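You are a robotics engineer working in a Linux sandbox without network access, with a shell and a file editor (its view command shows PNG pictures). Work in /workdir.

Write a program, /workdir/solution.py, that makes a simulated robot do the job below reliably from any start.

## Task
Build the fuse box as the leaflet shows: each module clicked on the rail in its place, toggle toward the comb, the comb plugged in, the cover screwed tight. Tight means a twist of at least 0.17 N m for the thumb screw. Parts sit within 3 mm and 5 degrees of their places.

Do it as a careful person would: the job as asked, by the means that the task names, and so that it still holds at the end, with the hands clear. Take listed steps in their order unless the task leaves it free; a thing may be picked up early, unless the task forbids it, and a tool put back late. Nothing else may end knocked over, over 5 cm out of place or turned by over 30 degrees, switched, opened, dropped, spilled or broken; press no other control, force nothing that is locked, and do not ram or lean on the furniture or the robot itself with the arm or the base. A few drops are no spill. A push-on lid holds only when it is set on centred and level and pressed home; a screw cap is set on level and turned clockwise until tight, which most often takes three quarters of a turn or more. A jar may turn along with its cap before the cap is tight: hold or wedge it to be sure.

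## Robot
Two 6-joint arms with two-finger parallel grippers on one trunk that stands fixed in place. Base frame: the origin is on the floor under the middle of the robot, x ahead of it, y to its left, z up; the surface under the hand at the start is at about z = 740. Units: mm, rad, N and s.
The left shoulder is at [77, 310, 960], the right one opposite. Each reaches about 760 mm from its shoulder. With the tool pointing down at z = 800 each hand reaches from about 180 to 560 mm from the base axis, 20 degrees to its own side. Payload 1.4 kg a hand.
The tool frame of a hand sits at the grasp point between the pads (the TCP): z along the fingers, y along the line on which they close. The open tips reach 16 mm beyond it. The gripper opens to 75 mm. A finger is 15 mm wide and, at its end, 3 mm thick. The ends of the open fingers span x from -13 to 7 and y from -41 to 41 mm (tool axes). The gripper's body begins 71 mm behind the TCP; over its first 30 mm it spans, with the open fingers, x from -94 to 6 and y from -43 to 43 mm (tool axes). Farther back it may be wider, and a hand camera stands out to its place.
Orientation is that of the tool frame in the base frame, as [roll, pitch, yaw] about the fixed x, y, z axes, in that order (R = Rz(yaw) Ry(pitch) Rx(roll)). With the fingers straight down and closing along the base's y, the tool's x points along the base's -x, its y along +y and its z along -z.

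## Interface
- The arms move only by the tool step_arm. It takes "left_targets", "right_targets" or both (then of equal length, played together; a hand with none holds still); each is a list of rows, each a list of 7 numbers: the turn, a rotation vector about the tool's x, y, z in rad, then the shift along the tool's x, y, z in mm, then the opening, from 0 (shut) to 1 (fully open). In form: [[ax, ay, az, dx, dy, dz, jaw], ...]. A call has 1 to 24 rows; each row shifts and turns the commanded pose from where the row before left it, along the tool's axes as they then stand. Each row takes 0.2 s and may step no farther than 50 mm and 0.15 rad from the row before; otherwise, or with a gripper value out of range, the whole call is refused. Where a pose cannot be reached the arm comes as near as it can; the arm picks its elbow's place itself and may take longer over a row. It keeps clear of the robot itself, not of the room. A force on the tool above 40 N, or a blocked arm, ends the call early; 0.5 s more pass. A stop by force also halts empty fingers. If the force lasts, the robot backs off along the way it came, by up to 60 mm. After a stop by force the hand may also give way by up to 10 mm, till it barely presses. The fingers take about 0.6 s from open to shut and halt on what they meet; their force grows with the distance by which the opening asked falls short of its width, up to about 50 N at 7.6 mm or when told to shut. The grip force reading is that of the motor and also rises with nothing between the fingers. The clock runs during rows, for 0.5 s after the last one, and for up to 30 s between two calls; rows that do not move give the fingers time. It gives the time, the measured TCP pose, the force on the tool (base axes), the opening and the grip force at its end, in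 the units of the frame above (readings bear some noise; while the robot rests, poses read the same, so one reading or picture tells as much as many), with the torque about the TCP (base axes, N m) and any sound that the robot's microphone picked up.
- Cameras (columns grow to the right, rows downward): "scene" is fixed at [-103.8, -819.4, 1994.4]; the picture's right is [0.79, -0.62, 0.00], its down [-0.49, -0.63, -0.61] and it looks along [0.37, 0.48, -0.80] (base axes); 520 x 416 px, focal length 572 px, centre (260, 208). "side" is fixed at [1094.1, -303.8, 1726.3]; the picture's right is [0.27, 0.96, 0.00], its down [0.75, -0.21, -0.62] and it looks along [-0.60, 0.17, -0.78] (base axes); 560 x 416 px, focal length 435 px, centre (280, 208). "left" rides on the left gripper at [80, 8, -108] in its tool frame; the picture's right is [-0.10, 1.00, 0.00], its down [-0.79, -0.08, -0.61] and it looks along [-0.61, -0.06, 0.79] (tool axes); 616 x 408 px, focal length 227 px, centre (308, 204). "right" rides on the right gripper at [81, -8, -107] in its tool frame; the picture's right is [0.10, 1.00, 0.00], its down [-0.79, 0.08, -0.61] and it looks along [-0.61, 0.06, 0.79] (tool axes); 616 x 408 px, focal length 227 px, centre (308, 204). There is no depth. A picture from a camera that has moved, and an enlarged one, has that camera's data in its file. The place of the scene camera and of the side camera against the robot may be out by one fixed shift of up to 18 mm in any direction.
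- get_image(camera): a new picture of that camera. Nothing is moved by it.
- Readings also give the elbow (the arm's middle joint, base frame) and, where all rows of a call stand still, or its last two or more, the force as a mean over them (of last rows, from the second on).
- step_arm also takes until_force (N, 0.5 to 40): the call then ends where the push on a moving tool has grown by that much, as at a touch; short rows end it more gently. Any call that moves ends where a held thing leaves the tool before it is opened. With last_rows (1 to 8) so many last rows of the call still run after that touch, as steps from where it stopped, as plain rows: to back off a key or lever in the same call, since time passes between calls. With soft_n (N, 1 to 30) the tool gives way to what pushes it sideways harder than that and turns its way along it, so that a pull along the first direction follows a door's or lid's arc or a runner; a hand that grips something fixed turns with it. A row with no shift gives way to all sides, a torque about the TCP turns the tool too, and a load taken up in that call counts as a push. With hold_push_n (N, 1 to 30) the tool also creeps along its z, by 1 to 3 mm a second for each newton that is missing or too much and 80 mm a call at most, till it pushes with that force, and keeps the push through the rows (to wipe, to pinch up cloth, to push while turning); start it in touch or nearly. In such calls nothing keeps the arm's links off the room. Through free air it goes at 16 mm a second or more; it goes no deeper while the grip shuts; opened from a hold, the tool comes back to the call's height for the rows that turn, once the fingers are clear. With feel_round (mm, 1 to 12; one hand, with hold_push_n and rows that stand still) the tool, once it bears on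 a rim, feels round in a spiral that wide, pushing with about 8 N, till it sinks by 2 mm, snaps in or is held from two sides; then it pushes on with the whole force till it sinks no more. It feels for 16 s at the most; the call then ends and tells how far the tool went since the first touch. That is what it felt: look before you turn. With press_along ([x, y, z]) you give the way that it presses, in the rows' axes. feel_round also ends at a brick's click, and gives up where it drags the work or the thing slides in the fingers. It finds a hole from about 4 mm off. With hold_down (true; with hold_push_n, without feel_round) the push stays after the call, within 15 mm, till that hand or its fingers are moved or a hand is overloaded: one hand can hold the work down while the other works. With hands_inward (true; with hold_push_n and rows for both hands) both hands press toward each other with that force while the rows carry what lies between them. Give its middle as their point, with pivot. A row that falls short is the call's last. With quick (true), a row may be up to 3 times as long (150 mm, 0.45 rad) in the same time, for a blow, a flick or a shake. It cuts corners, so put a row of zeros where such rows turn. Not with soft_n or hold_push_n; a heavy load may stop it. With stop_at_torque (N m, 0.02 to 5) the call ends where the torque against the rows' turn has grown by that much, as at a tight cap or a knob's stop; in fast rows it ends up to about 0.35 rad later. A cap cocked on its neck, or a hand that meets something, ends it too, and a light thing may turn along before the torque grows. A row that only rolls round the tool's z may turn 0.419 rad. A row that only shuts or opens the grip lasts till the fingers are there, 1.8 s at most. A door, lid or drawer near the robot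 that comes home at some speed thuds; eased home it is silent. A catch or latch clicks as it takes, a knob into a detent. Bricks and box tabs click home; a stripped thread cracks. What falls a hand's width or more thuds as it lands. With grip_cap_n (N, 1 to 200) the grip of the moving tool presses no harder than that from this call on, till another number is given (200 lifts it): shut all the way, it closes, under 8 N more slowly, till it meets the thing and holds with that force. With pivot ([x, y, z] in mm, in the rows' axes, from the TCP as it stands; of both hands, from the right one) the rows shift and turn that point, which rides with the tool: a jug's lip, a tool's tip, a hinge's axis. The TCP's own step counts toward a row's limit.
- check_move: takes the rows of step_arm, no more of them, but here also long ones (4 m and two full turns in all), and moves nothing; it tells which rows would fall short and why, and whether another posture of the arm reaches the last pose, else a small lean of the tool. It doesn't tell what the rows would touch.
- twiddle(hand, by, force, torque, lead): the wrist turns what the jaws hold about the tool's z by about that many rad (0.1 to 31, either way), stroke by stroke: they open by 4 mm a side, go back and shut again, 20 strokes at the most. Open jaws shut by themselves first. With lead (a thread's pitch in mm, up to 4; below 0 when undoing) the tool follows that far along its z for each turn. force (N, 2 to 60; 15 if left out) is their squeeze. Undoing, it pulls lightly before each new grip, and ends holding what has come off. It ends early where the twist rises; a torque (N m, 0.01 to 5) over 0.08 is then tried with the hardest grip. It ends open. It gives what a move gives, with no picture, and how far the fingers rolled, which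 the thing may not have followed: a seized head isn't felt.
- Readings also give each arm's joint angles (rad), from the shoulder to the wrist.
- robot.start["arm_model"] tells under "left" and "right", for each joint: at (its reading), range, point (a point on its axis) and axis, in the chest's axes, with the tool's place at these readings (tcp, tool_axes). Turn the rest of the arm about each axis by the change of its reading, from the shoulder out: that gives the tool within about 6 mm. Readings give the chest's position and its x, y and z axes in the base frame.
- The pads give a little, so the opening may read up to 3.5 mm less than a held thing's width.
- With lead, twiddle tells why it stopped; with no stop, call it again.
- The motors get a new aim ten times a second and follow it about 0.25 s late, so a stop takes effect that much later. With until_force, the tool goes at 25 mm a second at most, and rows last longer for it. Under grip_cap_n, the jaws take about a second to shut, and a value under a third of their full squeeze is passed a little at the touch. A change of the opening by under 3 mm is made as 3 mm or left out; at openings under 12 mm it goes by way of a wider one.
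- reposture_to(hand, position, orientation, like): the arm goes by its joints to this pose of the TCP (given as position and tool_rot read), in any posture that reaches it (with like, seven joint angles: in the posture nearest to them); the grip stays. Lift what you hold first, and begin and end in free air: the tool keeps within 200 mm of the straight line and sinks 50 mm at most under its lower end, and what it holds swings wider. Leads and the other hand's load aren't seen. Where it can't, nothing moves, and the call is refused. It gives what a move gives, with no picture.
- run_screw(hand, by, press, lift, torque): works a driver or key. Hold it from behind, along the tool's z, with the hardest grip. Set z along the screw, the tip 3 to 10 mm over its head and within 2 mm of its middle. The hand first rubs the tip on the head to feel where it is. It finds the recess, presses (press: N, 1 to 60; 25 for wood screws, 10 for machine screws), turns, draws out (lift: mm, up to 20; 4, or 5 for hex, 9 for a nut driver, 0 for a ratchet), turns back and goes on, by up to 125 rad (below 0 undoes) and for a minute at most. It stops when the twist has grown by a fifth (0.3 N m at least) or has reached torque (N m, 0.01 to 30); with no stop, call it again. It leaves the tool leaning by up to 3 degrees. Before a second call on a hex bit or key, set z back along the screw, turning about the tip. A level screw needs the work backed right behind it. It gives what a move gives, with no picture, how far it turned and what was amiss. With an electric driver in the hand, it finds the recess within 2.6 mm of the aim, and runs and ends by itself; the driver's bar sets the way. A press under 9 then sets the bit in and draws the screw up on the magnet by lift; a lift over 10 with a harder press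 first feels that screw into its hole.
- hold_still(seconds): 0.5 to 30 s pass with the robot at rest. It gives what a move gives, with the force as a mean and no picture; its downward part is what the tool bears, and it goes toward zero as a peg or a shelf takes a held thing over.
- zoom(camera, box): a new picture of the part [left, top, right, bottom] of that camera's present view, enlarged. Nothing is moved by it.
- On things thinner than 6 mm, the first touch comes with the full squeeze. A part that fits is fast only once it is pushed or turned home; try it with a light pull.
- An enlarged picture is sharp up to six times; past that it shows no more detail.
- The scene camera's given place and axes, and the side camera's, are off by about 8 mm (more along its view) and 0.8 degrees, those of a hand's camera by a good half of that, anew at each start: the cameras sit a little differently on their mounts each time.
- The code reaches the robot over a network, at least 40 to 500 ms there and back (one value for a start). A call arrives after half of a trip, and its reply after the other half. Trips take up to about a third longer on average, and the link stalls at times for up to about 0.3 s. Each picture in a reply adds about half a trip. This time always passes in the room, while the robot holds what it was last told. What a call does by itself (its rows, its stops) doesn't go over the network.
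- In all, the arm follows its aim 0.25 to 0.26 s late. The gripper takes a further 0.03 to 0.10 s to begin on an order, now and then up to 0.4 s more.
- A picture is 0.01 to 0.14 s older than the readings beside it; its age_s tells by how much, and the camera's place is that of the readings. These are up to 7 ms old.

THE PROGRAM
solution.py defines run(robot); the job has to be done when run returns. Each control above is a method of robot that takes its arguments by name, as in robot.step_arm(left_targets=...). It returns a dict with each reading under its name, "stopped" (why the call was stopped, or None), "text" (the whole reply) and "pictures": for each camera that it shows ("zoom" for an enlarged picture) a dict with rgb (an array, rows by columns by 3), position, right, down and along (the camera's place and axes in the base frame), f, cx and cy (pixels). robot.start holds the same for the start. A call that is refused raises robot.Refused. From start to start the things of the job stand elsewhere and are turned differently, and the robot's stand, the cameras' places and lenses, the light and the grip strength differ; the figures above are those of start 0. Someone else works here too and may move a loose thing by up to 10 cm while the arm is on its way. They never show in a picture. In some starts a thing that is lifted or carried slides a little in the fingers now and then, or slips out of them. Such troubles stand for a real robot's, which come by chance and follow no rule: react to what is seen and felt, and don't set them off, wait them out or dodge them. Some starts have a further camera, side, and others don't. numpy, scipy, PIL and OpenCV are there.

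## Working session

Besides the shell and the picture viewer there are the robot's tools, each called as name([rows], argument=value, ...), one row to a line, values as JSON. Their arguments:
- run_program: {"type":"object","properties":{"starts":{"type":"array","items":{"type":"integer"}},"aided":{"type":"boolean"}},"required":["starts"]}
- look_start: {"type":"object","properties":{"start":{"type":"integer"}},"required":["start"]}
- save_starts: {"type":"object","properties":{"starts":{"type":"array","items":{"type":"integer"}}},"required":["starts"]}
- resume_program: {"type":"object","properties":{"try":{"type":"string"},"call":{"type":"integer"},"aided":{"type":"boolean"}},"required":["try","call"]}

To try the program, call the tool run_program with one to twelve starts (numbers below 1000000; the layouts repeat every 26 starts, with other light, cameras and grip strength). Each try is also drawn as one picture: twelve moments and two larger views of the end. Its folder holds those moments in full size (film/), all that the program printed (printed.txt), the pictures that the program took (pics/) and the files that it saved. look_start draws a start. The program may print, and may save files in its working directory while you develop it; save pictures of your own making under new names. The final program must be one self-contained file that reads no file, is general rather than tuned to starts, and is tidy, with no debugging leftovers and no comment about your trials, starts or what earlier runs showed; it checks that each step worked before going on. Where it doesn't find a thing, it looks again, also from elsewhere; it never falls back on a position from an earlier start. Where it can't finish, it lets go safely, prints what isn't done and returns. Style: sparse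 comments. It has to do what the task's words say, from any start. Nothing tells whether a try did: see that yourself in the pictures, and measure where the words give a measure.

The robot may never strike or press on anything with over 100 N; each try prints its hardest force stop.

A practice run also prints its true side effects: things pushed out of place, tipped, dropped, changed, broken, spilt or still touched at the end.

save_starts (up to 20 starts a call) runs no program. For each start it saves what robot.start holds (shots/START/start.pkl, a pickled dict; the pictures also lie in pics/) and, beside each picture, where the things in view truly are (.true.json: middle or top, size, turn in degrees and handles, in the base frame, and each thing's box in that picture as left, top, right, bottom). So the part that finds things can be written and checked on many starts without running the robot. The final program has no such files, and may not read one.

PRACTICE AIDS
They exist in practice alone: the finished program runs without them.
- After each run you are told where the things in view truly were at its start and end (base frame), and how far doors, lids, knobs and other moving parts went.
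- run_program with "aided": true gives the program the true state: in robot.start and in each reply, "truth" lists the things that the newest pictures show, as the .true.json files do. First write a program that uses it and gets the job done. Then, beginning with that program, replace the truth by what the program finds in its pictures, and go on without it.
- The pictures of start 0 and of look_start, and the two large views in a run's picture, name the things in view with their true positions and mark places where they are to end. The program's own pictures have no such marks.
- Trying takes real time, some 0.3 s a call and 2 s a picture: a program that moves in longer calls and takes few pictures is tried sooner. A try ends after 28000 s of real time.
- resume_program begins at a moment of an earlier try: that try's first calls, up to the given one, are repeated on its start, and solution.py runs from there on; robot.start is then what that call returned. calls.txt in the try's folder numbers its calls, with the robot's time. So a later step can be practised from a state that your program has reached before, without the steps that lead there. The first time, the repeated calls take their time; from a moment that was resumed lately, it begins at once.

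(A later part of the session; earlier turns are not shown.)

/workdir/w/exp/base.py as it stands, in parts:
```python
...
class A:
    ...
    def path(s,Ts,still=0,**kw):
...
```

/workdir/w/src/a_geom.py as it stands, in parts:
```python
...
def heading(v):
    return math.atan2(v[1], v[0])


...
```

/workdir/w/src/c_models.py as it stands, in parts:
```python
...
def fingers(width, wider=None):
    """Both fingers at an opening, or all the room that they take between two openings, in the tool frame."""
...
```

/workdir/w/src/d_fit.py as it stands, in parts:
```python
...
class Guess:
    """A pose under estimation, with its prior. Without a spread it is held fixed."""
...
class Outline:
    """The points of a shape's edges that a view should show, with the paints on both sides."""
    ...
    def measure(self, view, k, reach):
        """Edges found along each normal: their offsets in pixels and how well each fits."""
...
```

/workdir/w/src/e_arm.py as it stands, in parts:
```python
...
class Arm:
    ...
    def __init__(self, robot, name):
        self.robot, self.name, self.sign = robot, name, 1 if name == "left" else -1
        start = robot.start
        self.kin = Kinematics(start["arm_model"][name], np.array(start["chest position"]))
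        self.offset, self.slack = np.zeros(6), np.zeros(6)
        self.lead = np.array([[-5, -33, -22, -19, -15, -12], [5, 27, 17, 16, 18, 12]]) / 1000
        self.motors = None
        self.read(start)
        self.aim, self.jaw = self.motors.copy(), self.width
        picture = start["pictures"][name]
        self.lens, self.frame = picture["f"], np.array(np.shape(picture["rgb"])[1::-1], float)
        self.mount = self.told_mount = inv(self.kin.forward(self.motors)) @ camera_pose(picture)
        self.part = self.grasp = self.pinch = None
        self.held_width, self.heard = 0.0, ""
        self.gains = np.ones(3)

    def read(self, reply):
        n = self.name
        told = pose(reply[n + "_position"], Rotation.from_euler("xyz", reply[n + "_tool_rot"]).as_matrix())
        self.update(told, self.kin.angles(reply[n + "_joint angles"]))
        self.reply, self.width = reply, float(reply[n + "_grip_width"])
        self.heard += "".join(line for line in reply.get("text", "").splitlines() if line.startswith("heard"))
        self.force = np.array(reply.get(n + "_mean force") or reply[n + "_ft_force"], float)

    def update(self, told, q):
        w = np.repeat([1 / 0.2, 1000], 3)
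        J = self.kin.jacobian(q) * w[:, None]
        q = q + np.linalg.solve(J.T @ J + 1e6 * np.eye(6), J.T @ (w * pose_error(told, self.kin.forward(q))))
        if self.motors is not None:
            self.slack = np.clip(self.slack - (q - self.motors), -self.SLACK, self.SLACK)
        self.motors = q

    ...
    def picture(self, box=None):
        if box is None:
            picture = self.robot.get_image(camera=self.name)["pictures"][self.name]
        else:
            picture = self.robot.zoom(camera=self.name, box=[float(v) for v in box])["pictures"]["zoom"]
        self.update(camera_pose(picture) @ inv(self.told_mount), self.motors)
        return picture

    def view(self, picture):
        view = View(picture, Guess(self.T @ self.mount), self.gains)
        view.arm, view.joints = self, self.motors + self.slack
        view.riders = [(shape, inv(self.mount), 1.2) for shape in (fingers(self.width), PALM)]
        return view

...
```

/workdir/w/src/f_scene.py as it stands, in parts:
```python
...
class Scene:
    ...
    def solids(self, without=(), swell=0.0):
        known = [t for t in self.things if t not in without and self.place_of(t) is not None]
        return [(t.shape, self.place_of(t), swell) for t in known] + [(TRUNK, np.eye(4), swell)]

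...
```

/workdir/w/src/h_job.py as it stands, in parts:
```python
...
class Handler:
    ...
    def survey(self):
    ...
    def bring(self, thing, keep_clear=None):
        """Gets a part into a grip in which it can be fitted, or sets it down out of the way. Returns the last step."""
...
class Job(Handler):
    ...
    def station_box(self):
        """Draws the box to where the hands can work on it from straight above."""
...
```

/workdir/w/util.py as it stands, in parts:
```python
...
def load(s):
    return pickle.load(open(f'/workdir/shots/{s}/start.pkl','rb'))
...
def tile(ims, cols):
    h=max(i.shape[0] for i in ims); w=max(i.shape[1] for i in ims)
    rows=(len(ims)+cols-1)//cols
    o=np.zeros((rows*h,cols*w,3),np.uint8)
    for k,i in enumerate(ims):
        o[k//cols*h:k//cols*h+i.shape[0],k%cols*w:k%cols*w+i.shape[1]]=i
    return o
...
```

```bash
cd /workdir/w; cat src/h_job.py; cat exp/p1.py exp/pall.sh exp/off.py util.py
```

```text
from g_plan import *

# ---------------------------------------------------------------- moving parts about

class Handler:
    """Finds parts, and picks them up, sets them down and passes them from hand to hand."""

    GRIP = 48.0
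    SCANS = ((-25, 270, 1000, 0, 45), (-5, 310, 1090, 20, 45), (30, 410, 1030, 15, 45), (-5, 380, 1040, 15, -45))
    MORE_SCANS = ((35, 300, 1030, 0, -30), (-45, 330, 1040, 10, -40), (-30, 450, 1020, 25, 0), (10, 470, 1020, 25, 0), (0, 220, 1030, 0, 0))

    def __init__(self, robot):
        self.scene = Scene(robot)
        self.planner = Planner(self.scene)
        self.arms = self.scene.arms

    def other(self, arm):
        return self.arms[arm is self.arms[0]]

    def holder(self, thing):
        return next((arm for arm in self.arms if arm.part is thing), None)

    def check_hold(self, arm):
        if arm.part and arm.width < arm.held_width - 2.5:
            thing, arm.part.T = arm.part, arm.T @ arm.grasp
            arm.part = None
            raise Trouble(f"the {thing.name} slipped out of the fingers")

    def travel(self, arm, T, jaw=None, without=()):
        arm.jaw = arm.jaw if jaw is None else jaw
        path = self.planner.route(arm, arm.kin.reach(T, arm.offset), without)
        if path is None:
            raise Trouble("found no free way")
        stop = arm.follow(path)
        self.check_hold(arm)
        if stop:
            raise Trouble("the arm was stopped on its way")

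    def slide(self, arm, T, mm=12.0):
        stop = arm.slide(T, mm)
        self.check_hold(arm)
        if stop:
            raise Trouble("the arm was stopped")

    def park(self, arm):
        T = pointing((240, arm.sign * 480, 1020), arm.sign * 45, 5, 0)
        if gap(arm.T, T)[0] > 40:
            self.travel(arm, T)

    @staticmethod
    def vantage(arm, point, roll, distance, tilt=0):
        """A tool pose from which the hand camera looks at a point."""
        for tilt in range(tilt, 60, 2):
            T = pointing((0, 0, 0), heading(point - arm.kin.points[0]) / DEG, tilt, roll * arm.sign)
            T[:3, 3] = point - T[:3, :3] @ (unit((-0.35, 0, 1)) * distance + arm.mount[:3, 3])
            if arm.kin.inverse(T, arm.offset)[1] > 0.1:
                return T
        return pointing(arm.kin.points[0] + 260 * unit((point - arm.kin.points[0]) * [1, 1, 0]) + 110 * Z,
                        heading(point - arm.kin.points[0]) / DEG, 0, roll * arm.sign)

    def scans(self, places, arms=None):
        views = []
        for arm in arms or self.arms:
            self.park(self.other(arm))
            for facing, r, z, tilt, roll in places:
                p = arm.kin.points[0] * [1, 1, 0] + rot(Z * facing * arm.sign * DEG) @ (r, 0, z)
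                self.travel(arm, pointing(p, facing * arm.sign, tilt, roll * arm.sign), 10)
                views.append(arm.scan())
        return views

    def survey(self):
        scene = self.scene
        for arm in self.arms:
            arm.find_mount()
        views, close = self.scans(self.SCANS), []
        scene.detect_box(views)
        if scene.box.T is None:
            views += self.scans(self.MORE_SCANS)
            scene.detect_box(views)
        if scene.box.T is None:
            raise Trouble("the box was not found")
        for arm in self.arms[::-1]:
            self.park(self.other(arm))
            for roll, distance, tilt in ((-60, 280, 15), (0, 460, 20), (55, 280, 22)):
                self.travel(arm, self.vantage(arm, scene.box.middle, roll, distance, tilt))
                close.append(arm.look(apply(scene.box.T, BOX.corners), 45))
        scene.calibrate(close + views)
        scene.balance(close + views)
        scene.detect_all(views)
        if any(thing.T is None for thing in scene.parts):
            views += self.scans(self.MORE_SCANS)
            scene.calibrate(views)
            scene.detect_all(views)

    def find(self, thing):
        """Looks for a part around where it last was, and then everywhere."""
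        scene, views = self.scene, []
        if thing.T is not None:
            near, thing.T = np.array([*thing.middle[:2], TABLE + 15]), None
            arm = self.arms[int(near[1] < 0)]
            self.park(self.other(arm))
            for roll, distance in ((0, 340), (65, 330), (-65, 330)):
                self.travel(arm, self.vantage(arm, near, roll, distance), 10)
                views.append(arm.scan())
                thing.T = None
                if scene.detect(views, thing) > 0.38:
                    break
        for places in (self.SCANS, self.MORE_SCANS):
            if thing.T is None:
                views += self.scans(places)
                scene.detect(views, thing)
        if thing.T is None:
            raise Trouble(f"the {thing.name} was not found")

    def view_of(self, arm, thing, border=12.0):
        return arm.look(apply(self.scene.place_of(thing), thing.shape.corners), border)

    def pick(self, thing, step):
        """Picks a part up. Returns False, with the part untouched, where it does not lie as the step assumed."""
        scene, arm, table = self.scene, step.arm, self.planner.grasps(thing)
        planned, G, width = thing.T, inv(thing.T) @ step.tool, table.width[step.pinch]
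        self.park(self.other(arm))
        self.travel(arm, step.tool @ shift(z=-75), self.planner.opening(step.tool, width, 16, (thing.shape, thing.T)))
        for border, mm, back in ((35, 25, 30), (12, 5, 26)):
            if scene.track(self.view_of(arm, thing, border), thing, mm) < 0.3:
                self.slide(arm, shift(z=40) @ arm.T @ shift(z=-20))
                self.find(thing)
                return False
            thing.T = min((thing.T @ S for S in thing.spins), key=lambda T: gap(T, planned)[1])
            if thing.shape is SCREW:
                thing.T[:3, :3] = swing(planned[:3, 2], thing.T[:3, 2]) @ planned[:3, :3]
            far, angle = gap(thing.T @ G, step.tool)
            if far > 14 or angle > 12 * DEG:
                return False
            if border > 12:
                self.slide(arm, thing.T @ G @ shift(z=-back))
        goal = arm.kin.forward(arm.kin.reach(thing.T @ G, arm.offset))
        fine = min(1.2, (arm.jaw - width) / 7)
        arm.settle(goal @ shift(z=-26), fine, 3, 1.5)
        self.slide(arm, goal @ shift(z=-10), 6)
        arm.settle(goal @ shift(z=-10), fine, 2, 1.5, tries=2)
        self.slide(arm, goal, 4)
        arm.settle(goal, 1.2, 1.2, 1.5, tries=2)
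        print("at grasp", pose_error(goal, arm.T) * [1, 1, 1, 57, 57, 57])
        self.close(arm, thing, step.pinch, thing.T)
        self.slide(arm, shift(z=15) @ arm.T, 5)
        self.slide(arm, shift(z=45) @ arm.T)
        self.see_grip(arm)
        return True

    def close(self, arm, thing, pinch, T):
        """Shuts the fingers on a part at a pose, and takes the part to have lined up with them."""
        table, jaw = self.planner.grasps(thing), arm.jaw
        arm.grip(0, grip_cap_n=self.GRIP)
        print("closed", thing.name, arm.width, "of", table.width[pinch])
        if not max(0.8, table.width[pinch] - 4.5) < arm.width < table.width[pinch] + 7:
            arm.grip(jaw)
            self.slide(arm, arm.T @ shift(z=-45))
            raise Trouble(f"the fingers missed the {thing.name}")
        M, point = inv(arm.T) @ T, table.point[pinch]
        M = turn(rotvec(swing(M[:3, :3] @ table.G[pinch, :3, 1], Y)), apply(M, point)) @ M
        arm.part, arm.pinch, arm.held_width, arm.grasp = thing, pinch, arm.width, shift(y=-apply(M, point)[1]) @ M

    def see_grip(self, arm):
        view = self.view_of(arm, arm.part, 15)
        self.scene.see_held(view, 7, 10)
        return self.scene.see_held(view, 2.5)

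    def lower(self, arm, goal, beyond, point=(0, 0, 0)):
        """Goes down to a tool pose and on until something bears the hand. Returns how far above the pose that is."""
        arm.settle(shift(z=7) @ goal, 0.8, 2, 1, point, tries=3)
        for depth in np.arange(0, beyond + 1, 3.5):
            arm.follow(arm.line(shift(z=-depth) @ goal, 2.5, start=shift(z=min(7, 3.5 - depth) if depth else 7) @ goal), free=False)
            height = apply(arm.T, point)[2] - apply(goal, point)[2]
            if height > 3.5 - depth:
                break
        return height

    def release(self, arm, wider=14.0, back=45.0):
        thing = arm.part
        arm.relax()
        thing.T, arm.part = arm.T @ arm.grasp, None
        arm.grip(min(75, self.planner.grasps(thing).width[arm.pinch] + wider))
        arm.send([arm.aim], still=1)
        self.slide(arm, arm.T @ shift(z=-18), 5)
        self.slide(arm, arm.T @ shift(z=18 - back))

    def set_down(self, step):
        arm, thing = step.arm, step.arm.part
        self.park(self.other(arm))
        self.travel(arm, shift(z=35) @ step.end @ inv(arm.grasp))
        self.see_grip(arm)
        goal = step.end @ inv(arm.grasp)
        self.slide(arm, shift(z=9) @ goal, 8)
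        print("set down", thing.name, round(self.lower(arm, goal, 18), 1), pose_error(goal, arm.T) * [1, 1, 1, 57, 57, 57])
        self.release(arm)
        if self.scene.track(self.view_of(arm, thing, 30), thing, 10) < 0.3:
            self.find(thing)

    def hand_over(self, step, after):
        scene, giver, taker, thing = self.scene, step.arm, after.arm, step.arm.part
        table = self.planner.grasps(thing)
        self.park(taker)
        self.travel(giver, step.end @ inv(giver.grasp))
        self.see_grip(giver)
        T, G = giver.T @ giver.grasp, table.G[after.pinch]
        self.travel(taker, T @ G @ shift(z=-65), min(75, table.width[after.pinch] + 14))
        for mm, back in ((14, 28), (4, 24)):
            score, T = scene.see_offered(taker.look(apply(T, thing.shape.corners), mm + 10), giver, T, mm)
            if score < 0.25:
                self.slide(taker, taker.T @ shift(z=-40))
                raise Trouble(f"the {thing.name} was not seen in the other hand")
            self.slide(taker, T @ G @ shift(z=-back), 8)
        taker.settle(T @ G @ shift(z=-24), 1, 1, 1.2)
        self.slide(taker, T @ G, 4)
        taker.settle(T @ G, 0.8, 0.8, 1.2, tries=3)
        self.close(taker, thing, after.pinch, T)
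        self.release(giver, 8)
        self.check_hold(taker)
        self.see_grip(taker)
        self.park(giver)

    def bring(self, thing, keep_clear=None):
        """Gets a part into a grip in which it can be fitted, or sets it down out of the way. Returns the last step."""
        shunned = []
        for _ in range(12):
            if thing.T is None and not self.holder(thing):
                self.find(thing)
            steps = self.planner.chain(thing, keep_clear, shunned)
            print("chain", thing.name, steps and [(s.arm.name, self.planner.grasps(thing).width[s.pinch], s.kind) for s in steps])
            if steps is None:
                raise Trouble(f"found no way to handle the {thing.name}")
            step = steps[0]
            if not self.holder(thing):
                self.pick(thing, step)
            elif step.kind == "air":
                self.hand_over(step, steps[1])
            elif step.kind == "fit":
                return step
            else:
                self.set_down(step)
                if len(steps) == 1:
                    return step
        raise Trouble(f"could not get a good grip on the {thing.name}")


# ---------------------------------------------------------------- the job

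class Job(Handler):
    WALL = np.array([0, -83.5, 35.0])

    def corridor(self, station):
        return [(BOX, blend(self.scene.box.T, station, t), 0) for t in np.linspace(0.15, 1, 8)]

    def blockers(self, station):
        return [t for t in self.scene.things[1:] if t.T is not None and not t.seated
                and clearance([(t.shape, t.T)], self.corridor(station)) < (8 if t in self.scene.boards else 12)]

    def choose_station(self):
        """The place for the box within reach of both hands that needs the least cleared away."""
        def cost(station):
            blockers = self.blockers(station)
            return (sum(100 if t in self.scene.boards else 3 if t in self.scene.screws else 2 for t in blockers)
                    + abs(station[1, 3] - 20) / 25 + abs(station[0, 3] - 335) / 15)
        return min((pose((x, y, TABLE), rot(-Z * math.pi / 2)) for x in (320, 335, 350) for y in range(-40, 71, 10)), key=cost)

    def drag_box(self, station):
        scene, planner, box, options = self.scene, self.planner, self.scene.box, []
        way = [blend(box.T, station, t) for t in np.linspace(0, 1, 5)]
        for arm, tilt, lean, flip in itertools.product(self.arms, range(-45, 46, 5), (0, 5, 10, 15, 20), (1, -1)):
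            G = turn(Y * tilt * DEG, self.WALL) @ turn(X * lean * DEG, self.WALL) @ tool_pose(self.WALL + 9 * Z, -Z, Y * flip)
            options.append((planner.strain(arm, np.array(way) @ G, TABLE + 17).max() + abs(tilt) / 30 + lean / 6, arm, G))
        for cost, arm, G in sorted(options, key=lambda o: o[0]):
            obstacles = planner.obstacles(arm, [box], alone=True)
            if cost < np.inf and all(planner.fits(arm, T @ G, 3, obstacles + [(BOX, T)][:0], 24) < np.inf for T in way):
                break
        else:
            raise Trouble("found no way to take hold of the box")
        self.park(self.other(arm))
        self.travel(arm, box.T @ G @ shift(z=-70), 27)
        seen = scene.see_box(arm.look(), 12)
        if seen is None or gap(seen, way[0])[0] > 20:
            return
        self.slide(arm, seen @ G @ shift(z=-25))
        arm.settle(seen @ G @ shift(z=-25), 2, 3, 2)
        self.slide(arm, seen @ G, 6)
        arm.grip(0, grip_cap_n=35)
        print("box wall", arm.width)
        for T in way[1:]:
            if arm.follow(arm.line(T @ G, 15), free=False):
                break
        box.T = levelled(arm.T @ inv(G))
        scene.calibration.forget_box()
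        arm.relax()
        arm.grip(27)
        self.slide(arm, arm.T @ shift(z=-40))
        self.slide(arm, shift(z=70) @ arm.T, 20)
        scene.see_box(arm.look(), 25)

    def station_box(self):
        """Draws the box to where the hands can work on it from straight above."""
        scene, station = self.scene, self.choose_station()
        for _ in range(12):
            far, angle = gap(scene.box.T, station)
            print("box at", scene.box.T[:2, 3], heading(scene.box.T[:3, 0]) / DEG, "station", station[:2, 3])
            if far < 14 and angle < 6 * DEG:
                return
            blockers = [t for t in self.blockers(station) if t in scene.parts]
            if blockers:
                self.bring(blockers[0], self.corridor(station))
            else:
                self.drag_box(station)
        raise Trouble("the box could not be drawn near")
from t4 import *
from g_plan import *
np.set_printoptions(precision=0)
def world(s,seed=None):
    r=Fake();r.start=load(s);S=Scene(r);T=truth(s);rng=np.random.default_rng(seed)
    def get(n): return [t for t in T if t['name']==n]
    def put(th,t,R):
        yaw=t['yaw']*DEG if seed is None or th in [S.box]+S.boards+S.breakers else rng.uniform(0,7)
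        th.T=th.resting(rot(Z*yaw)@R,t['centre']);th.T[2,3]+=(S.ground(apply(th.T,th.shape.skin)).max()-740)*(th in S.parts)
    put(S.box,get('fuse box')[0],np.eye(3))
    for th in S.boards:
        if get(th.name): put(th,get(th.name)[0],np.eye(3))
    if S.boards[1].T is None: S.boards[1].T=pose([*get('fuse box cover')[0]['centre'][:2]+np.array([0,70]),740],S.box.T[:3,:3])
    for th,n in zip(S.bars,('neutral bar','earth bar')): t=get(n)[0];put(th,t,th.rests[t['tilt']>50])
    put(S.module,get('earth leakage module')[0],S.module.rests[rng.integers(2) if seed else s%2])
    L=get('rail breaker');mx=np.mean([u['centre'][0] for u in L]);L.sort(key=lambda t:(t['centre'][0]>mx,t['centre'][1]))
    for th,k in zip(S.breakers,(2,1,5,0,4,3)): put(th,L[k],np.eye(3))
    t=get('busbar comb')[0];put(S.comb,t,S.comb.rests[1 if t['tilt']<20 else 2 if t['tilt']>120 else 0])
    put(S.cover,get('fuse box cover')[0],np.eye(3))
    for th,t in zip(S.screws,get('thumb screw')): put(th,t,th.rests[{0:0,180:1,90:3}[t['tilt']]])
    return S
def show(P,th,c):
    if c is None: return 'NONE'
    tb=P.grasps(th);T=th.T;o=''
    for arm,g,tool,Q,kind in c:
        k=angle_between(tool[:3,1],(T@tb.G[g])[:3,1])/DEG
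        o+=f'{arm.name[0].upper()}w{tb.width[g]:.0f}t{angle_between(tool[:3,2],-Z)/DEG:.0f}'+(f'k{k:.0f}' if k>1 else '')+f'>{kind[0]}{angle_between((Q@tb.G[g])[:3,2],-Z)/DEG:.0f} ';T=Q
    return o.strip()
if __name__=='__main__':
  tables={}
  for s in [int(x) for x in sys.argv[1:]]:
    S=world(s);P=Planner(S);P.tables=tables;y=S.box.T[1,3];S.box.T=pose([335,np.clip(y+100,0,30),740],rot(Z*-90*DEG));t0=time.time();o=[]
    for th in S.parts:
        if clearance([(th.shape,th.T)],[(BOX,S.box.T)])<15: th.T=shift(*(sorted([Q[:3,3] for Q in P.stands(th,None)],key=lambda p:np.linalg.norm(p-th.middle))[0]-th.middle)[:2])@th.T
    for th in S.parts:
        t1=time.time();c=P.chain(th);r=show(P,th,c);th.seated=True
        if c is None or (th is S.cover and len(c)>1) or len(c)>2 and th is not S.module or time.time()-t1>3: o.append(f'{th.name[:3]+th.name[-3:]}[{r}]'+(f'{time.time()-t1:.0f}s' if time.time()-t1>3 else ''))
    print(s,*o,round(time.time()-t0),flush=True)
  print({len(t.G) for t in tables.values()})
export OMP_NUM_THREADS=1; timeout 570 python $1 0 1 2 3 4 5 6 7 8 9 10 11 12 > a.log 2>&1 & timeout 570 python $1 13 14 15 16 17 18 19 20 21 22 23 24 25 > b.log 2>&1; wait; cat a.log b.log
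from dev import *
from util import *
STARTS=[0,2,6,7,9,11,13,14,17,20,22,25]
class Fake: pass
def offline(s):
    D=pickle.load(open(f'/workdir/runs/014_start{s}/survey.pkl','rb'))
    r=Fake();r.start=D['start'];S=Scene(r);V={'scan':[],'box':[]}
    for a,m in zip(S.arms,D['mounts']): a.mount=m
    for d in D['views']:
        a=S.arms[d['arm']=='right'];a.motors=d['joints'];a.slack=np.zeros(6);a.width=d['width'];V[d['kind']].append(a.view(d['pic']))
    return S,V['scan'],V['box'],truth(s)
def overlay(v,shape,T,others=(),size=300,pad=1.15):
    m=apply(T,shape.middle);c=v.project(m);r=shape.radius*v.scale(m)*pad;k=size/(2*r)
    im=cv2.warpAffine(v.rgb,np.float32([[k,0,(r-c[0])*k],[0,k,(r-c[1])*k]]),(size,size),flags=cv2.INTER_CUBIC);raw=im.copy()
    o=Outline(v,shape,T,others,most=200)
    if o.count:
        o.measure(v,0,3);s=np.max(o.fits*np.exp(-.5*(o.offsets/1.2)**2),1)
        for p,q in zip((o.uv-c+r)*k,s): cv2.circle(im,(int(p[0]*16),int(p[1]*16)),14,(0,255,0) if q>.3 else (255,0,255),-1,cv2.LINE_AA,4)
        cv2.putText(im,f'{s.mean():.2f}',(3,16),0,.55,(255,255,0),2)
    return raw,im
import pickle, json, glob, numpy as np, cv2
def load(s):
    return pickle.load(open(f'/workdir/shots/{s}/start.pkl','rb'))
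def truth(s):
    out={}
    for f in glob.glob(f'/workdir/shots/{s}/pics/*.true.json'):
        for t in json.load(open(f))['things']:
            out[(t['name'],tuple(t['centre']))]=t
    return sorted(out.values(), key=lambda t:t['name'])
def save(name, rgb, k=1):
    if k!=1: rgb=cv2.resize(rgb,None,fx=k,fy=k,interpolation=cv2.INTER_CUBIC if k>1 else cv2.INTER_AREA)
    cv2.imwrite(f'/workdir/w/{name}', rgb[...,::-1])
def tile(ims, cols):
    h=max(i.shape[0] for i in ims); w=max(i.shape[1] for i in ims)
    rows=(len(ims)+cols-1)//cols
    o=np.zeros((rows*h,cols*w,3),np.uint8)
    for k,i in enumerate(ims):
        o[k//cols*h:k//cols*h+i.shape[0],k%cols*w:k%cols*w+i.shape[1]]=i
    return o
def pics_of(run,h='right'):
    return [l for l in pickle.load(open(f'/workdir/runs/{run}/{h}.pkl','rb')) if l['tag']=='pic']
def loadpic(f):
    c=json.load(open(f.replace('.png','.json'))); c={k:np.array(v) if isinstance(v,list) else v for k,v in c.items()}
    c['rgb']=cv2.imread(f)[...,::-1].copy(); return c
def prj(c,P):
    d=np.asarray(P,float)-c['position'];z=d@c['along']
    return np.stack([c['cx']+c['f']*(d@c['right'])/z,c['cy']+c['f']*(d@c['down'])/z],-1)
def ortho(cs,T,xr,yr,k=4,grid=10):
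    xs=np.arange(xr[0],xr[1],1/k);ys=np.arange(yr[1],yr[0],-1/k)
    G=np.stack([*np.meshgrid(xs,ys),np.zeros((len(ys),len(xs)))],-1)@T[:3,:3].T+T[:3,3]
    out=np.zeros(G.shape,np.uint8)
    for c in cs:
        uv=(prj(c,G)-0.5).astype(np.float32);H,W=c['rgb'].shape[:2]
        ok=(uv[...,0]>0)&(uv[...,0]<W-1)&(uv[...,1]>0)&(uv[...,1]<H-1)
        out[ok]=cv2.remap(c['rgb'],uv[...,0],uv[...,1],cv2.INTER_CUBIC)[ok]
    for x in range(int(np.ceil(xr[0]/grid))*grid,int(xr[1]),grid):
        for y in range(int(np.ceil(yr[0]/grid))*grid,int(yr[1]),grid):
            cv2.circle(out,(int((x-xr[0])*k),int((yr[1]-y)*k)),2 if (x%50==0 and y%50==0) else 1,(255,0,255),-1)
        if x%20==0: cv2.putText(out,str(x),(int((x-xr[0])*k)-8,12),0,0.4,(255,255,0),1)
    for y in range(int(np.ceil(yr[0]/grid))*grid,int(yr[1]),grid):
        if y%20==0: cv2.putText(out,str(y),(0,int((yr[1]-y)*k)+4),0,0.4,(255,255,0),1)
    return out
```

```bash
cd /workdir/w; python - <<'E'
import re
p='src/e_arm.py';s=open(p).read()
s=s.replace("""        self.motors = None
        self.read(start)
""","""        self.part = self.grasp = self.pinch = self.motors = None
        self.held_width, self.heard = 0.0, ""
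        self.read(start)
""").replace("""        self.part = self.grasp = self.pinch = None
        self.held_width, self.heard = 0.0, ""
        self.gains""","""        self.gains""")
open(p,'w').write(s)
E
cd exp; bash pall.sh p1.py; cat dev.py | head -120
```

```text
0 13
1 covver[Rw6t15>s15 Rw6t0>f0] 8
2 8
3 covver[Rw6t15>s15 Rw6t0>f0] 8
4 9
5 8
6 8
7 comomb[Rw7t21>a58 Lw12t50>a50 Rw7t55>f0] 9
8 comomb[Rw12t0>s0 Rw12t15>a45 Lw7t55>f0] covver[Rw6t30>s30 Rw6t0>f0] 10
9 grebar[Lw28t45k12>s45 Lw28t15>a41 Rw12t55>f0] covver[Rw6t30>s30 Rw6t0>f0] 8
10 9
11 9
12 grebar[Lw28t0k25>s0 Lw28t15>a41 Rw12t55>f0] comomb[Rw7t15>a58 Lw12t50>a50 Rw7t55>f0] 10
{160, 520, 400, 432, 468, 212}
13 covver[Rw6t30>s30 Rw6t0>f0] thurew[Rw4t48k16>s15 Rw4t0>a90 Lw24t90>f0] 12
14 covver[Rw6t0>s0 Rw6t0>f0] 9
15 covver[Rw6t15>s15 Rw6t0>f0] 9
16 comomb[Rw7t21k1>a58 Lw12t50>a50 Rw7t55>f0] 9
17 blubar[NONE] 9
18 9
19 9
20 comomb[NONE] 9
21 9
22 covver[Rw6t45>s45 Rw6t0>f0] 8
23 blubar[Lw28t34k12>s15 Rw28t30>a55 Lw12t55>f0] 8
24 8
25 8
{160, 520, 400, 432, 468, 212}
import sys,pickle,time
sys.path[:0]=['/workdir/w/src','/workdir/w','/workdir/w/exp']
from f_scene import *
from base import down,rpose
from util import tile
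np.set_printoptions(precision=1,suppress=True,linewidth=170)
def jpath(a,T,rate=.09,bump=0):
    q0=a.q;q1,m=a.kin.inverse(T);n=int(np.abs(q1-q0).max()/rate+bump*12)+3
    if m<0.02: print('MARGIN',m,q1*1000)
    return [q0+(q1-q0)*(i+1)/n-np.eye(6)[1]*bump*min(1,1.6*math.sin(math.pi*(i+1)/n)) for i in range(n)]
def go(a,T,bump=0): return a.follow(jpath(a,T,bump=bump))
def err(a,T): e=pose_error(T,a.T);e[3:]*=1000;return e
N=[0]
def snap(view,items,name=''):
    im=cv2.resize(view.rgb,None,fx=1.5,fy=1.5,interpolation=cv2.INTER_CUBIC)
    for shape,T,others in items:
        o=Outline(view,shape,T,others,most=300)
        if not o.count: continue
        o.measure(view,0,3); s=np.max(o.fits*np.exp(-.5*(o.offsets/1.2)**2),1)
        for p,q in zip((o.uv+.5)*1.5-.5,s): cv2.circle(im,(int(p[0]*16),int(p[1]*16)),14,(0,255,0) if q>.3 else (255,0,255),-1,cv2.LINE_AA,4)
    cv2.putText(im,f'{N[0]} {name}',(5,22),0,.7,(255,255,0),2);cv2.imwrite(f'snap{N[0]:03d}.jpg',im[...,::-1]);N[0]+=1
def tr(robot,name,near=None):
    L=[t for t in robot.start['truth'] if t['name']==name]
    return min(L,key=lambda t:np.linalg.norm(np.array(t['centre'][:2])-near)) if near is not None else L[0]
def setup(robot,xy=None,yaw=None):
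    S=Scene(robot)
    if xy is None: b=tr(robot,'fuse box');xy=b['centre'][:2];yaw=b['yaw']
    S.box.T=pose([*xy,740],rot(Z*yaw*DEG))
    for a in S.arms:
        a.find_mount();print(a.name,'mount',pose_error(a.mount,a.told_mount)[:3]);e=a.sign;c=S.box.middle
        for yw,tilt,dist in((0,3,250),(-60,15,170),(55,22,170)):
            hd=heading(c-[60,e*300,0])/DEG;d=rot(Z*(hd+yw*e)*DEG)@X
            T=down([0,0,0],hd+yw*e,tilt,hd);ray=T[:3,:3]@unit([-.35,0,1]);eye=c-ray*(dist+130);T[:3,3]=eye-T[:3,:3]@a.mount[:3,3]
            while a.kin.inverse(T)[1]<.05: T=turn(rot(Z*hd*DEG)@-Y*.03,c)@T
            go(a,T);v=a.look(apply(S.box.T,BOX.corners),25);B=S.see_box(v,15)
        go(a,down([270,e*400,1000],0,10));print(a.offset*1000)
    print('box at',S.box.T[:3,3],heading(S.box.T[:3,0])/DEG)
    return S
def save_state(S,name='state.pkl'):
    pickle.dump(dict(P=S.calibration.P,arms=[{k:v for k,v in a.__dict__.items() if k in('offset','slack','lead','aim','jaw','mount','told_mount','grasp','lens','frame')}|{'part':S.things.index(a.part) if a.part else None} for a in S.arms],things=[(t.T,t.seated) for t in S.things]),open(name,'wb'))
def load_state(robot,name,start):
    st=pickle.load(open(f'/workdir/shots/{start}/start.pkl','rb'));now=robot.start
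    class R: pass
    r=R();r.start=st;S=Scene(r);D=pickle.load(open(name,'rb'));S.calibration.P=D['P']
    for a,d in zip(S.arms,D['arms']):
        a.robot=robot;a.motors=None;a.read(now);a.__dict__.update(d);a.part=S.things[d['part']] if d['part'] is not None else None
    for t,(T,s) in zip(S.things,D['things']): t.T,t.seated=T,s
    return S
def drag(S,a,goal):
    B=S.box.T;best=None
    for tilt,roll,flip in itertools.product(range(-45,46,5),(0,5,10,15),(1,-1)):
        G=turn(Y*tilt*DEG,(0,-83.5,35))@turn(X*roll*DEG,(0,-83.5,35))@tool_pose((0,-83.5,44),-Z,Y*flip)
        m=min(a.kin.inverse(T@G)[1] for T in(B,goal));c=abs(tilt)/30+roll/8
        if m>.1 and(best is None or c<best[0]):best=(c,G,tilt,roll,flip)
    print('drag grasp',best[2:]);G=best[1];a.grip(30);go(a,B@G@shift(0,0,-60),.15)
    v=a.look();S.see_box(v);snap(v,[(BOX,S.box.T,[])]);B=S.box.T
    a.slide(B@G,12);print('at wall',err(a,B@G));a.grip(0,grip_cap_n=35);print('width',a.width)
    for k in(1,2,3,4):
        a.follow(a.line(blend(B,goal,k/4)@G,18),free=False);print('drag',err(a,blend(B,goal,k/4)@G),a.force)
    S.box.T=level(a.T@inv(G));S.calibration.forget_box();a.send([a.aim_for(a.q,np.zeros(6))]);a.grip(30);a.slide(shift(0,0,90)@a.T)
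    v=a.look();S.see_box(v,25);snap(v,[(BOX,S.box.T,[])]);print('box at',S.box.T[:3,3],heading(S.box.T[:3,0])/DEG)

def level(T): return pose([T[0,3],T[1,3],740],rot(Z*heading(T[:3,0])))
def sound(a):
    t=[l for l in a.reply['text'].splitlines() if not l.startswith(('t:','left','right','chest'))];return t
def pick(S,a,th,G,width,bump=.2,cap=50,lift=70):
    a.jaw=min(75,width+22);go(a,th.T@G@shift(0,0,-75),bump)
    v=a.look(apply(th.T,th.shape.corners),30);S.track(v,th,25)
    a.slide(th.T@G@shift(0,0,-30),15);v=a.look(apply(th.T,th.shape.corners));S.track(v,th);snap(v,[(th.shape,th.T,S.solids([th]))],'pick')
    a.settle(th.T@G@shift(0,0,-28),1.2,3,1.5);a.slide(th.T@G,10);a.settle(th.T@G,1.2,1.5,1.5,tries=2);print('at grasp',err(a,th.T@G))
    a.grip(0,grip_cap_n=cap);print('width',a.width,a.reply[a.name+'_finger_force']);a.part=th;a.grasp=inv(G);T=inv(a.T)@th.T;a.grasp=pose(T[:3,3]+[0,(a.grasp[1,3]-T[1,3]),0],a.grasp[:3,:3])
    a.slide(shift(0,0,lift)@a.T,15);v=a.look(apply(a.T@a.grasp,th.shape.corners));S.see_held(v);S.see_held(v,2);snap(v,[(th.shape,a.T@a.grasp,[])],'held')
def push(a,F,q0,still=2):
    J=a.kin.jacobian(a.q)[:3]/1000
    st=a.send([q0+J.T@F/a.STIFFNESS],still=still)
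    return st
def rel(S,a,B=None):
    B=S.box.T if B is None else B;E=inv(B@a.part.goal)@a.T@a.grasp;return np.r_[E[:3,3],rotvec(E)*1000]
```

View /workdir/start0/pics/000_side.png

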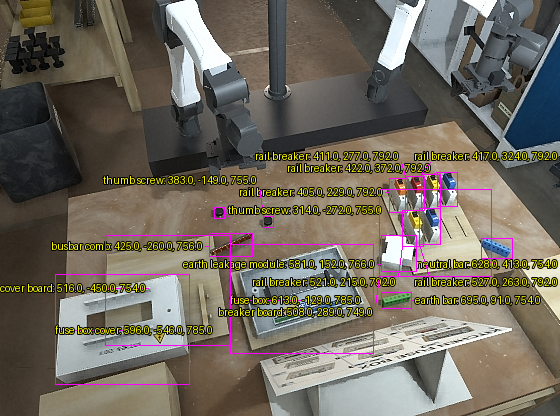

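```bash
cd /workdir; ls runs | tail -8; head -20 runs/014_start0/calls.txt; cat w/exp/dims.py; ls runs/014_start0 runs/014_start0/pics | head -30; df -h /workdir | tail -1; du -sh runs
```

```text
015_start8
016_start15
016_start16
016_start18
016_start19
016_start21
016_start23
016_start24
1 0.8 s step_arm
2 0.9 s zoom
3 2.2 s step_arm
4 2.4 s zoom
5 3.5 s step_arm
6 7.8 s step_arm
7 7.9 s zoom
8 8.1 s zoom
9 8.3 s zoom
10 8.5 s zoom
11 8.7 s zoom
12 8.9 s zoom
13 11.2 s step_arm
14 11.3 s zoom
15 11.5 s zoom
16 11.7 s zoom
17 11.9 s zoom
18 12.2 s zoom
19 12.4 s zoom
20 15.3 s step_arm
from t6 import *
def dims(make,p,sights,free,rounds=3,mm=2.5):
    """sights: (view, guess, others); Gauss-Newton on dimensions with poses refitted"""
    p=dict(p)
    for it in range(rounds):
        sh=make(p);groups={}
        for v,g,o in sights: groups.setdefault(id(g),[]).append((v,sh,g,o))
        for L in groups.values(): fit(L,mm)
        alt=[make({**p,k:p[k]+.01}) for k in free];H=np.eye(len(free))*.5;r=np.zeros(len(free));sc=[]
        for L in groups.values():
            A=[];B=[];E=[];W=[]
            for v,_,g,o in L:
                ol=Outline(v,sh,g.T,o,most=500)
                if ol.count<10: continue
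                ol.measure(v,0,6);w=ol.fits*np.exp(-.5*(ol.offsets/max(1.5,.8*v.scale(g.centre())))**2);t=w.sum(1)+1e-9;sc.append(ol.score())
                world=apply(g.T,ol.points);sl=edge_slopes(v,ol,world)
                def near(s):
                    d=np.linalg.norm(s.edges[None,:,:2].mean(2)-sh.edges[ol.edge,None,:2].mean(2),axis=2)+np.linalg.norm(s.edges[None,:,2:].sum(2)-sh.edges[ol.edge,None,2:].sum(2),axis=2);e=s.edges[d.argmin(1)]
                    same=np.sum((e[:,1]-e[:,0])*(sh.edges[ol.edge,1]-sh.edges[ol.edge,0]),1)>0;f=np.where(same,ol.share,1-ol.share)[:,None];return e[:,0]+f*(e[:,1]-e[:,0])
                A.append(np.stack([np.sum(sl*((near(s)-ol.points)@g.T[:3,:3].T),1)/.01 for s in alt],1));B.append(np.hstack([sl,np.cross(world-g.centre(),sl)]));E.append((w*ol.offsets).sum(1)/t);W.append(t/(t+.2)/4)
            if not A: continue
            A,B,E,W=map(np.concatenate,(A,B,E,W));BB=np.linalg.inv(B.T@(B*W[:,None])+g.weight);AB=A.T@(B*W[:,None])
            H+=A.T@(A*W[:,None])-AB@BB@AB.T;r+=A.T@(W*E)-AB@BB@(B.T@(W*E))
        for k,d in zip(free,np.linalg.solve(H,r)): p[k]+=float(np.clip(1.5*d,-1,1))
    print('score',round(np.mean(sc),3),{k:round(p[k],2) for k in free});return p
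runs/014_start0:
calls.txt
film
film.png
pics
printed.txt
solution.py
survey.pkl

runs/014_start0/pics:
000_left.json
000_left.png
000_right.json
000_right.png
000_scene.json
000_scene.png
000_side.json
000_side.png
002_zoom.json
002_zoom.png
004_zoom.json
004_zoom.png
008_zoom.json
008_zoom.png
009_zoom.json
009_zoom.png
010_zoom.json
010_zoom.png
011_zoom.json
011_zoom.png
/dev/vda        252G  3.6G   78G   5% /
2.0G	runs
```

```bash
cd /workdir/w; sed -i 's/obstacles + \[(BOX, T)\]\[:0\], 24/obstacles, 24/' src/h_job.py
cat > exp/harness.py <<'E'
import sys,pickle,time,os,json,traceback,builtins,glob,io
os.environ['OMP_NUM_THREADS']='1'
sys.path[:0]=['/workdir/w/src','/workdir/w','/workdir/w/exp']
import importlib
TOP=importlib.import_module(sorted(os.path.basename(f)[:-3] for f in glob.glob('/workdir/w/src/?_*.py'))[-1])
globals().update({k:v for k,v in vars(TOP).items() if not k.startswith('__')})
np.set_printoptions(precision=1,suppress=True,linewidth=190)
SHAPES={k:v for k,v in vars(TOP).items() if isinstance(v,Shape)}
SHAPES.update({'BRK'+k:v for k,v in BREAKERS.items()});SHAPES.update({'BAR'+k:v for k,v in BARS.items()})
class Proxy:
    def __init__(s,r,n=0): s.r,s.n,s.start,s.Refused,s.t,s.truth=r,n,r.start,r.Refused,r.start['t'],r.start.get('truth')
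    def __getattr__(s,k):
        f=getattr(s.r,k)
        def call(**a):
            s.n+=1;o=f(**a);s.t=o.get('t',s.t);s.last=o
            if o.get('truth'): s.truth=o['truth']
            h=[l for l in o['text'].splitlines() if l.startswith('heard')]
            if h: print(*h)
            if k not in('step_arm','zoom','get_image'): print(k,[l for l in o['text'].splitlines() if not l.startswith(('t:','left','right','chest'))])
            return o
        return call
R=[None]
class P(pickle.Pickler):
    def persistent_id(s,o):
        if isinstance(o,Proxy): return 'robot'
        if isinstance(o,Shape):
            for k,v in SHAPES.items():
                if v is o: return k
            for k,v in FINGERS.items():
                if v is o: return k
class U(pickle.Unpickler):
    def persistent_load(s,k): return R[0] if k=='robot' else SHAPES[k] if isinstance(k,str) else fingers(2*k[0],2*k[1])
def dump(o,f):
    with open(f,'wb') as h: P(h).dump(o)
def undump(f): return U(open(f,'rb')).load()
def mark(job,name=''):
    for a in job.arms: a.reply=None
    t,job.planner.tables=job.planner.tables,{}
    dump((job,R[0].n),f'state{R[0].n}.pkl');job.planner.tables=t;print('== STATE',name)
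_print=builtins.print
def _p(*a,**k): _print(f'[{R[0].n}]' if R[0] else '',*[round(float(x),2) if isinstance(x,(float,np.floating)) else x for x in a],**k,flush=True)
def draw(view,items,name=''):
    k=1.0 if view.size[0]>900 else 1.5
    im=cv2.resize(view.rgb,None,fx=k,fy=k,interpolation=cv2.INTER_CUBIC)
    for shape,T,others in items:
        o=Outline(view,shape,T,others,most=300)
        if not o.count: continue
        o.measure(view,0,3); s=np.max(o.fits*np.exp(-.5*(o.offsets/1.2)**2),1)
        for p,q in zip((o.uv+.5)*k-.5,s): cv2.circle(im,(int(p[0]*16),int(p[1]*16)),14,(0,255,0) if q>.3 else (255,0,255),-1,cv2.LINE_AA,4)
    cv2.putText(im,name,(5,22),0,.7,(255,255,0),2);return im
LOG={}
def snap(view,items,name=''):
    n=getattr(view,'n',R[0].n);v=copy.copy(view);v.arm=None;v._levels=[];v._blobs={};v.eye=Guess(view.eye.T);v.rgb=cv2.imencode('.png',view.rgb)[1]
    os.makedirs('v',exist_ok=True);dump((v,items,name),f'v/{n:04d}_{name.replace(" ","_")}.pkl')
def wrap_(cls,name,after):
    f=getattr(cls,name)
    def g(s,*a,**k):
        o=f(s,*a,**k);after(s,o,*a);return o
    setattr(cls,name,g)
def hook():
    builtins.print=_p
    wrap_(Arm,'view',lambda s,o,*a:setattr(o,'n',R[0].n))
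    wrap_(Scene,'track',lambda s,o,v,t,*a:snap(v,[(t.shape,t.T,s.solids([t],1.))],'track '+t.name))
    wrap_(Scene,'see_box',lambda s,o,v,*a:snap(v,[(BOX,s.box.T if o is None else o,s.solids([s.box],2.))],'box'))
    wrap_(Scene,'see_held',lambda s,o,v,*a:snap(v,[(v.arm.part.shape,v.eye.T@inv(v.arm.mount)@v.arm.grasp,[])],'held'))
    wrap_(Scene,'see_offered',lambda s,o,v,g,*a:snap(v,[(g.part.shape,o[1],[])],'offered'))
def begin(robot,state=None):
    R[0]=Proxy(robot);hook()
    if state is None: return None
    job,R[0].n=undump('/workdir/runs/'+state+'.pkl');return job
def report(S):
    for t in S.things:
        if t.T is not None: print('  ',t.name,t.middle,'up',t.T[2,:3].round(1),'yaw',heading(t.T[:3,0])/DEG)
        else: print('  ',t.name,'MISSING')
E
cat > show.py <<'E'
import sys;sys.path[:0]=['/workdir/w/exp']
from harness import *
from util import tile
def loadv(f):
    v,items,name=undump(f);v.rgb=cv2.imdecode(v.rgb,1);return v,items,name
if __name__=='__main__':
    run=glob.glob(f'/workdir/runs/{sys.argv[1]}*')[0];ims=[]
    for n in sys.argv[2:]:
        L=[loadv(f) for f in sorted(glob.glob(f'{run}/v/{int(n):04d}_*'))]
        im=draw(L[0][0],[(s,L[0][0].eye.T@inv(v.eye.T)@T,o) for v,it,_ in L for s,T,o in it],f'{n} '+','.join(x[2] for x in L))
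        ims.append(im if len(sys.argv)<4 else cv2.resize(im,(770,510) if len(sys.argv)<7 else (560,371),interpolation=cv2.INTER_AREA))
    cv2.imwrite('/workdir/w/o.png',tile(ims,min(len(ims),2 if len(ims)<5 else 3))[...,::-1])
E
cat > /workdir/solution.py <<'E'
import sys;sys.path[:0]=['/workdir/w/exp']
from harness import *
def run(robot):
    begin(robot);J=Job(R[0]);S=J.scene
    J.survey();report(S);mark(J,'survey')
    J.station_box();mark(J,'station')
    st=J.bring(S.bars[0]);mark(J,'bar in hand')
E
cd /workdir; python -c "import solution"
```

```text
(no output)
```

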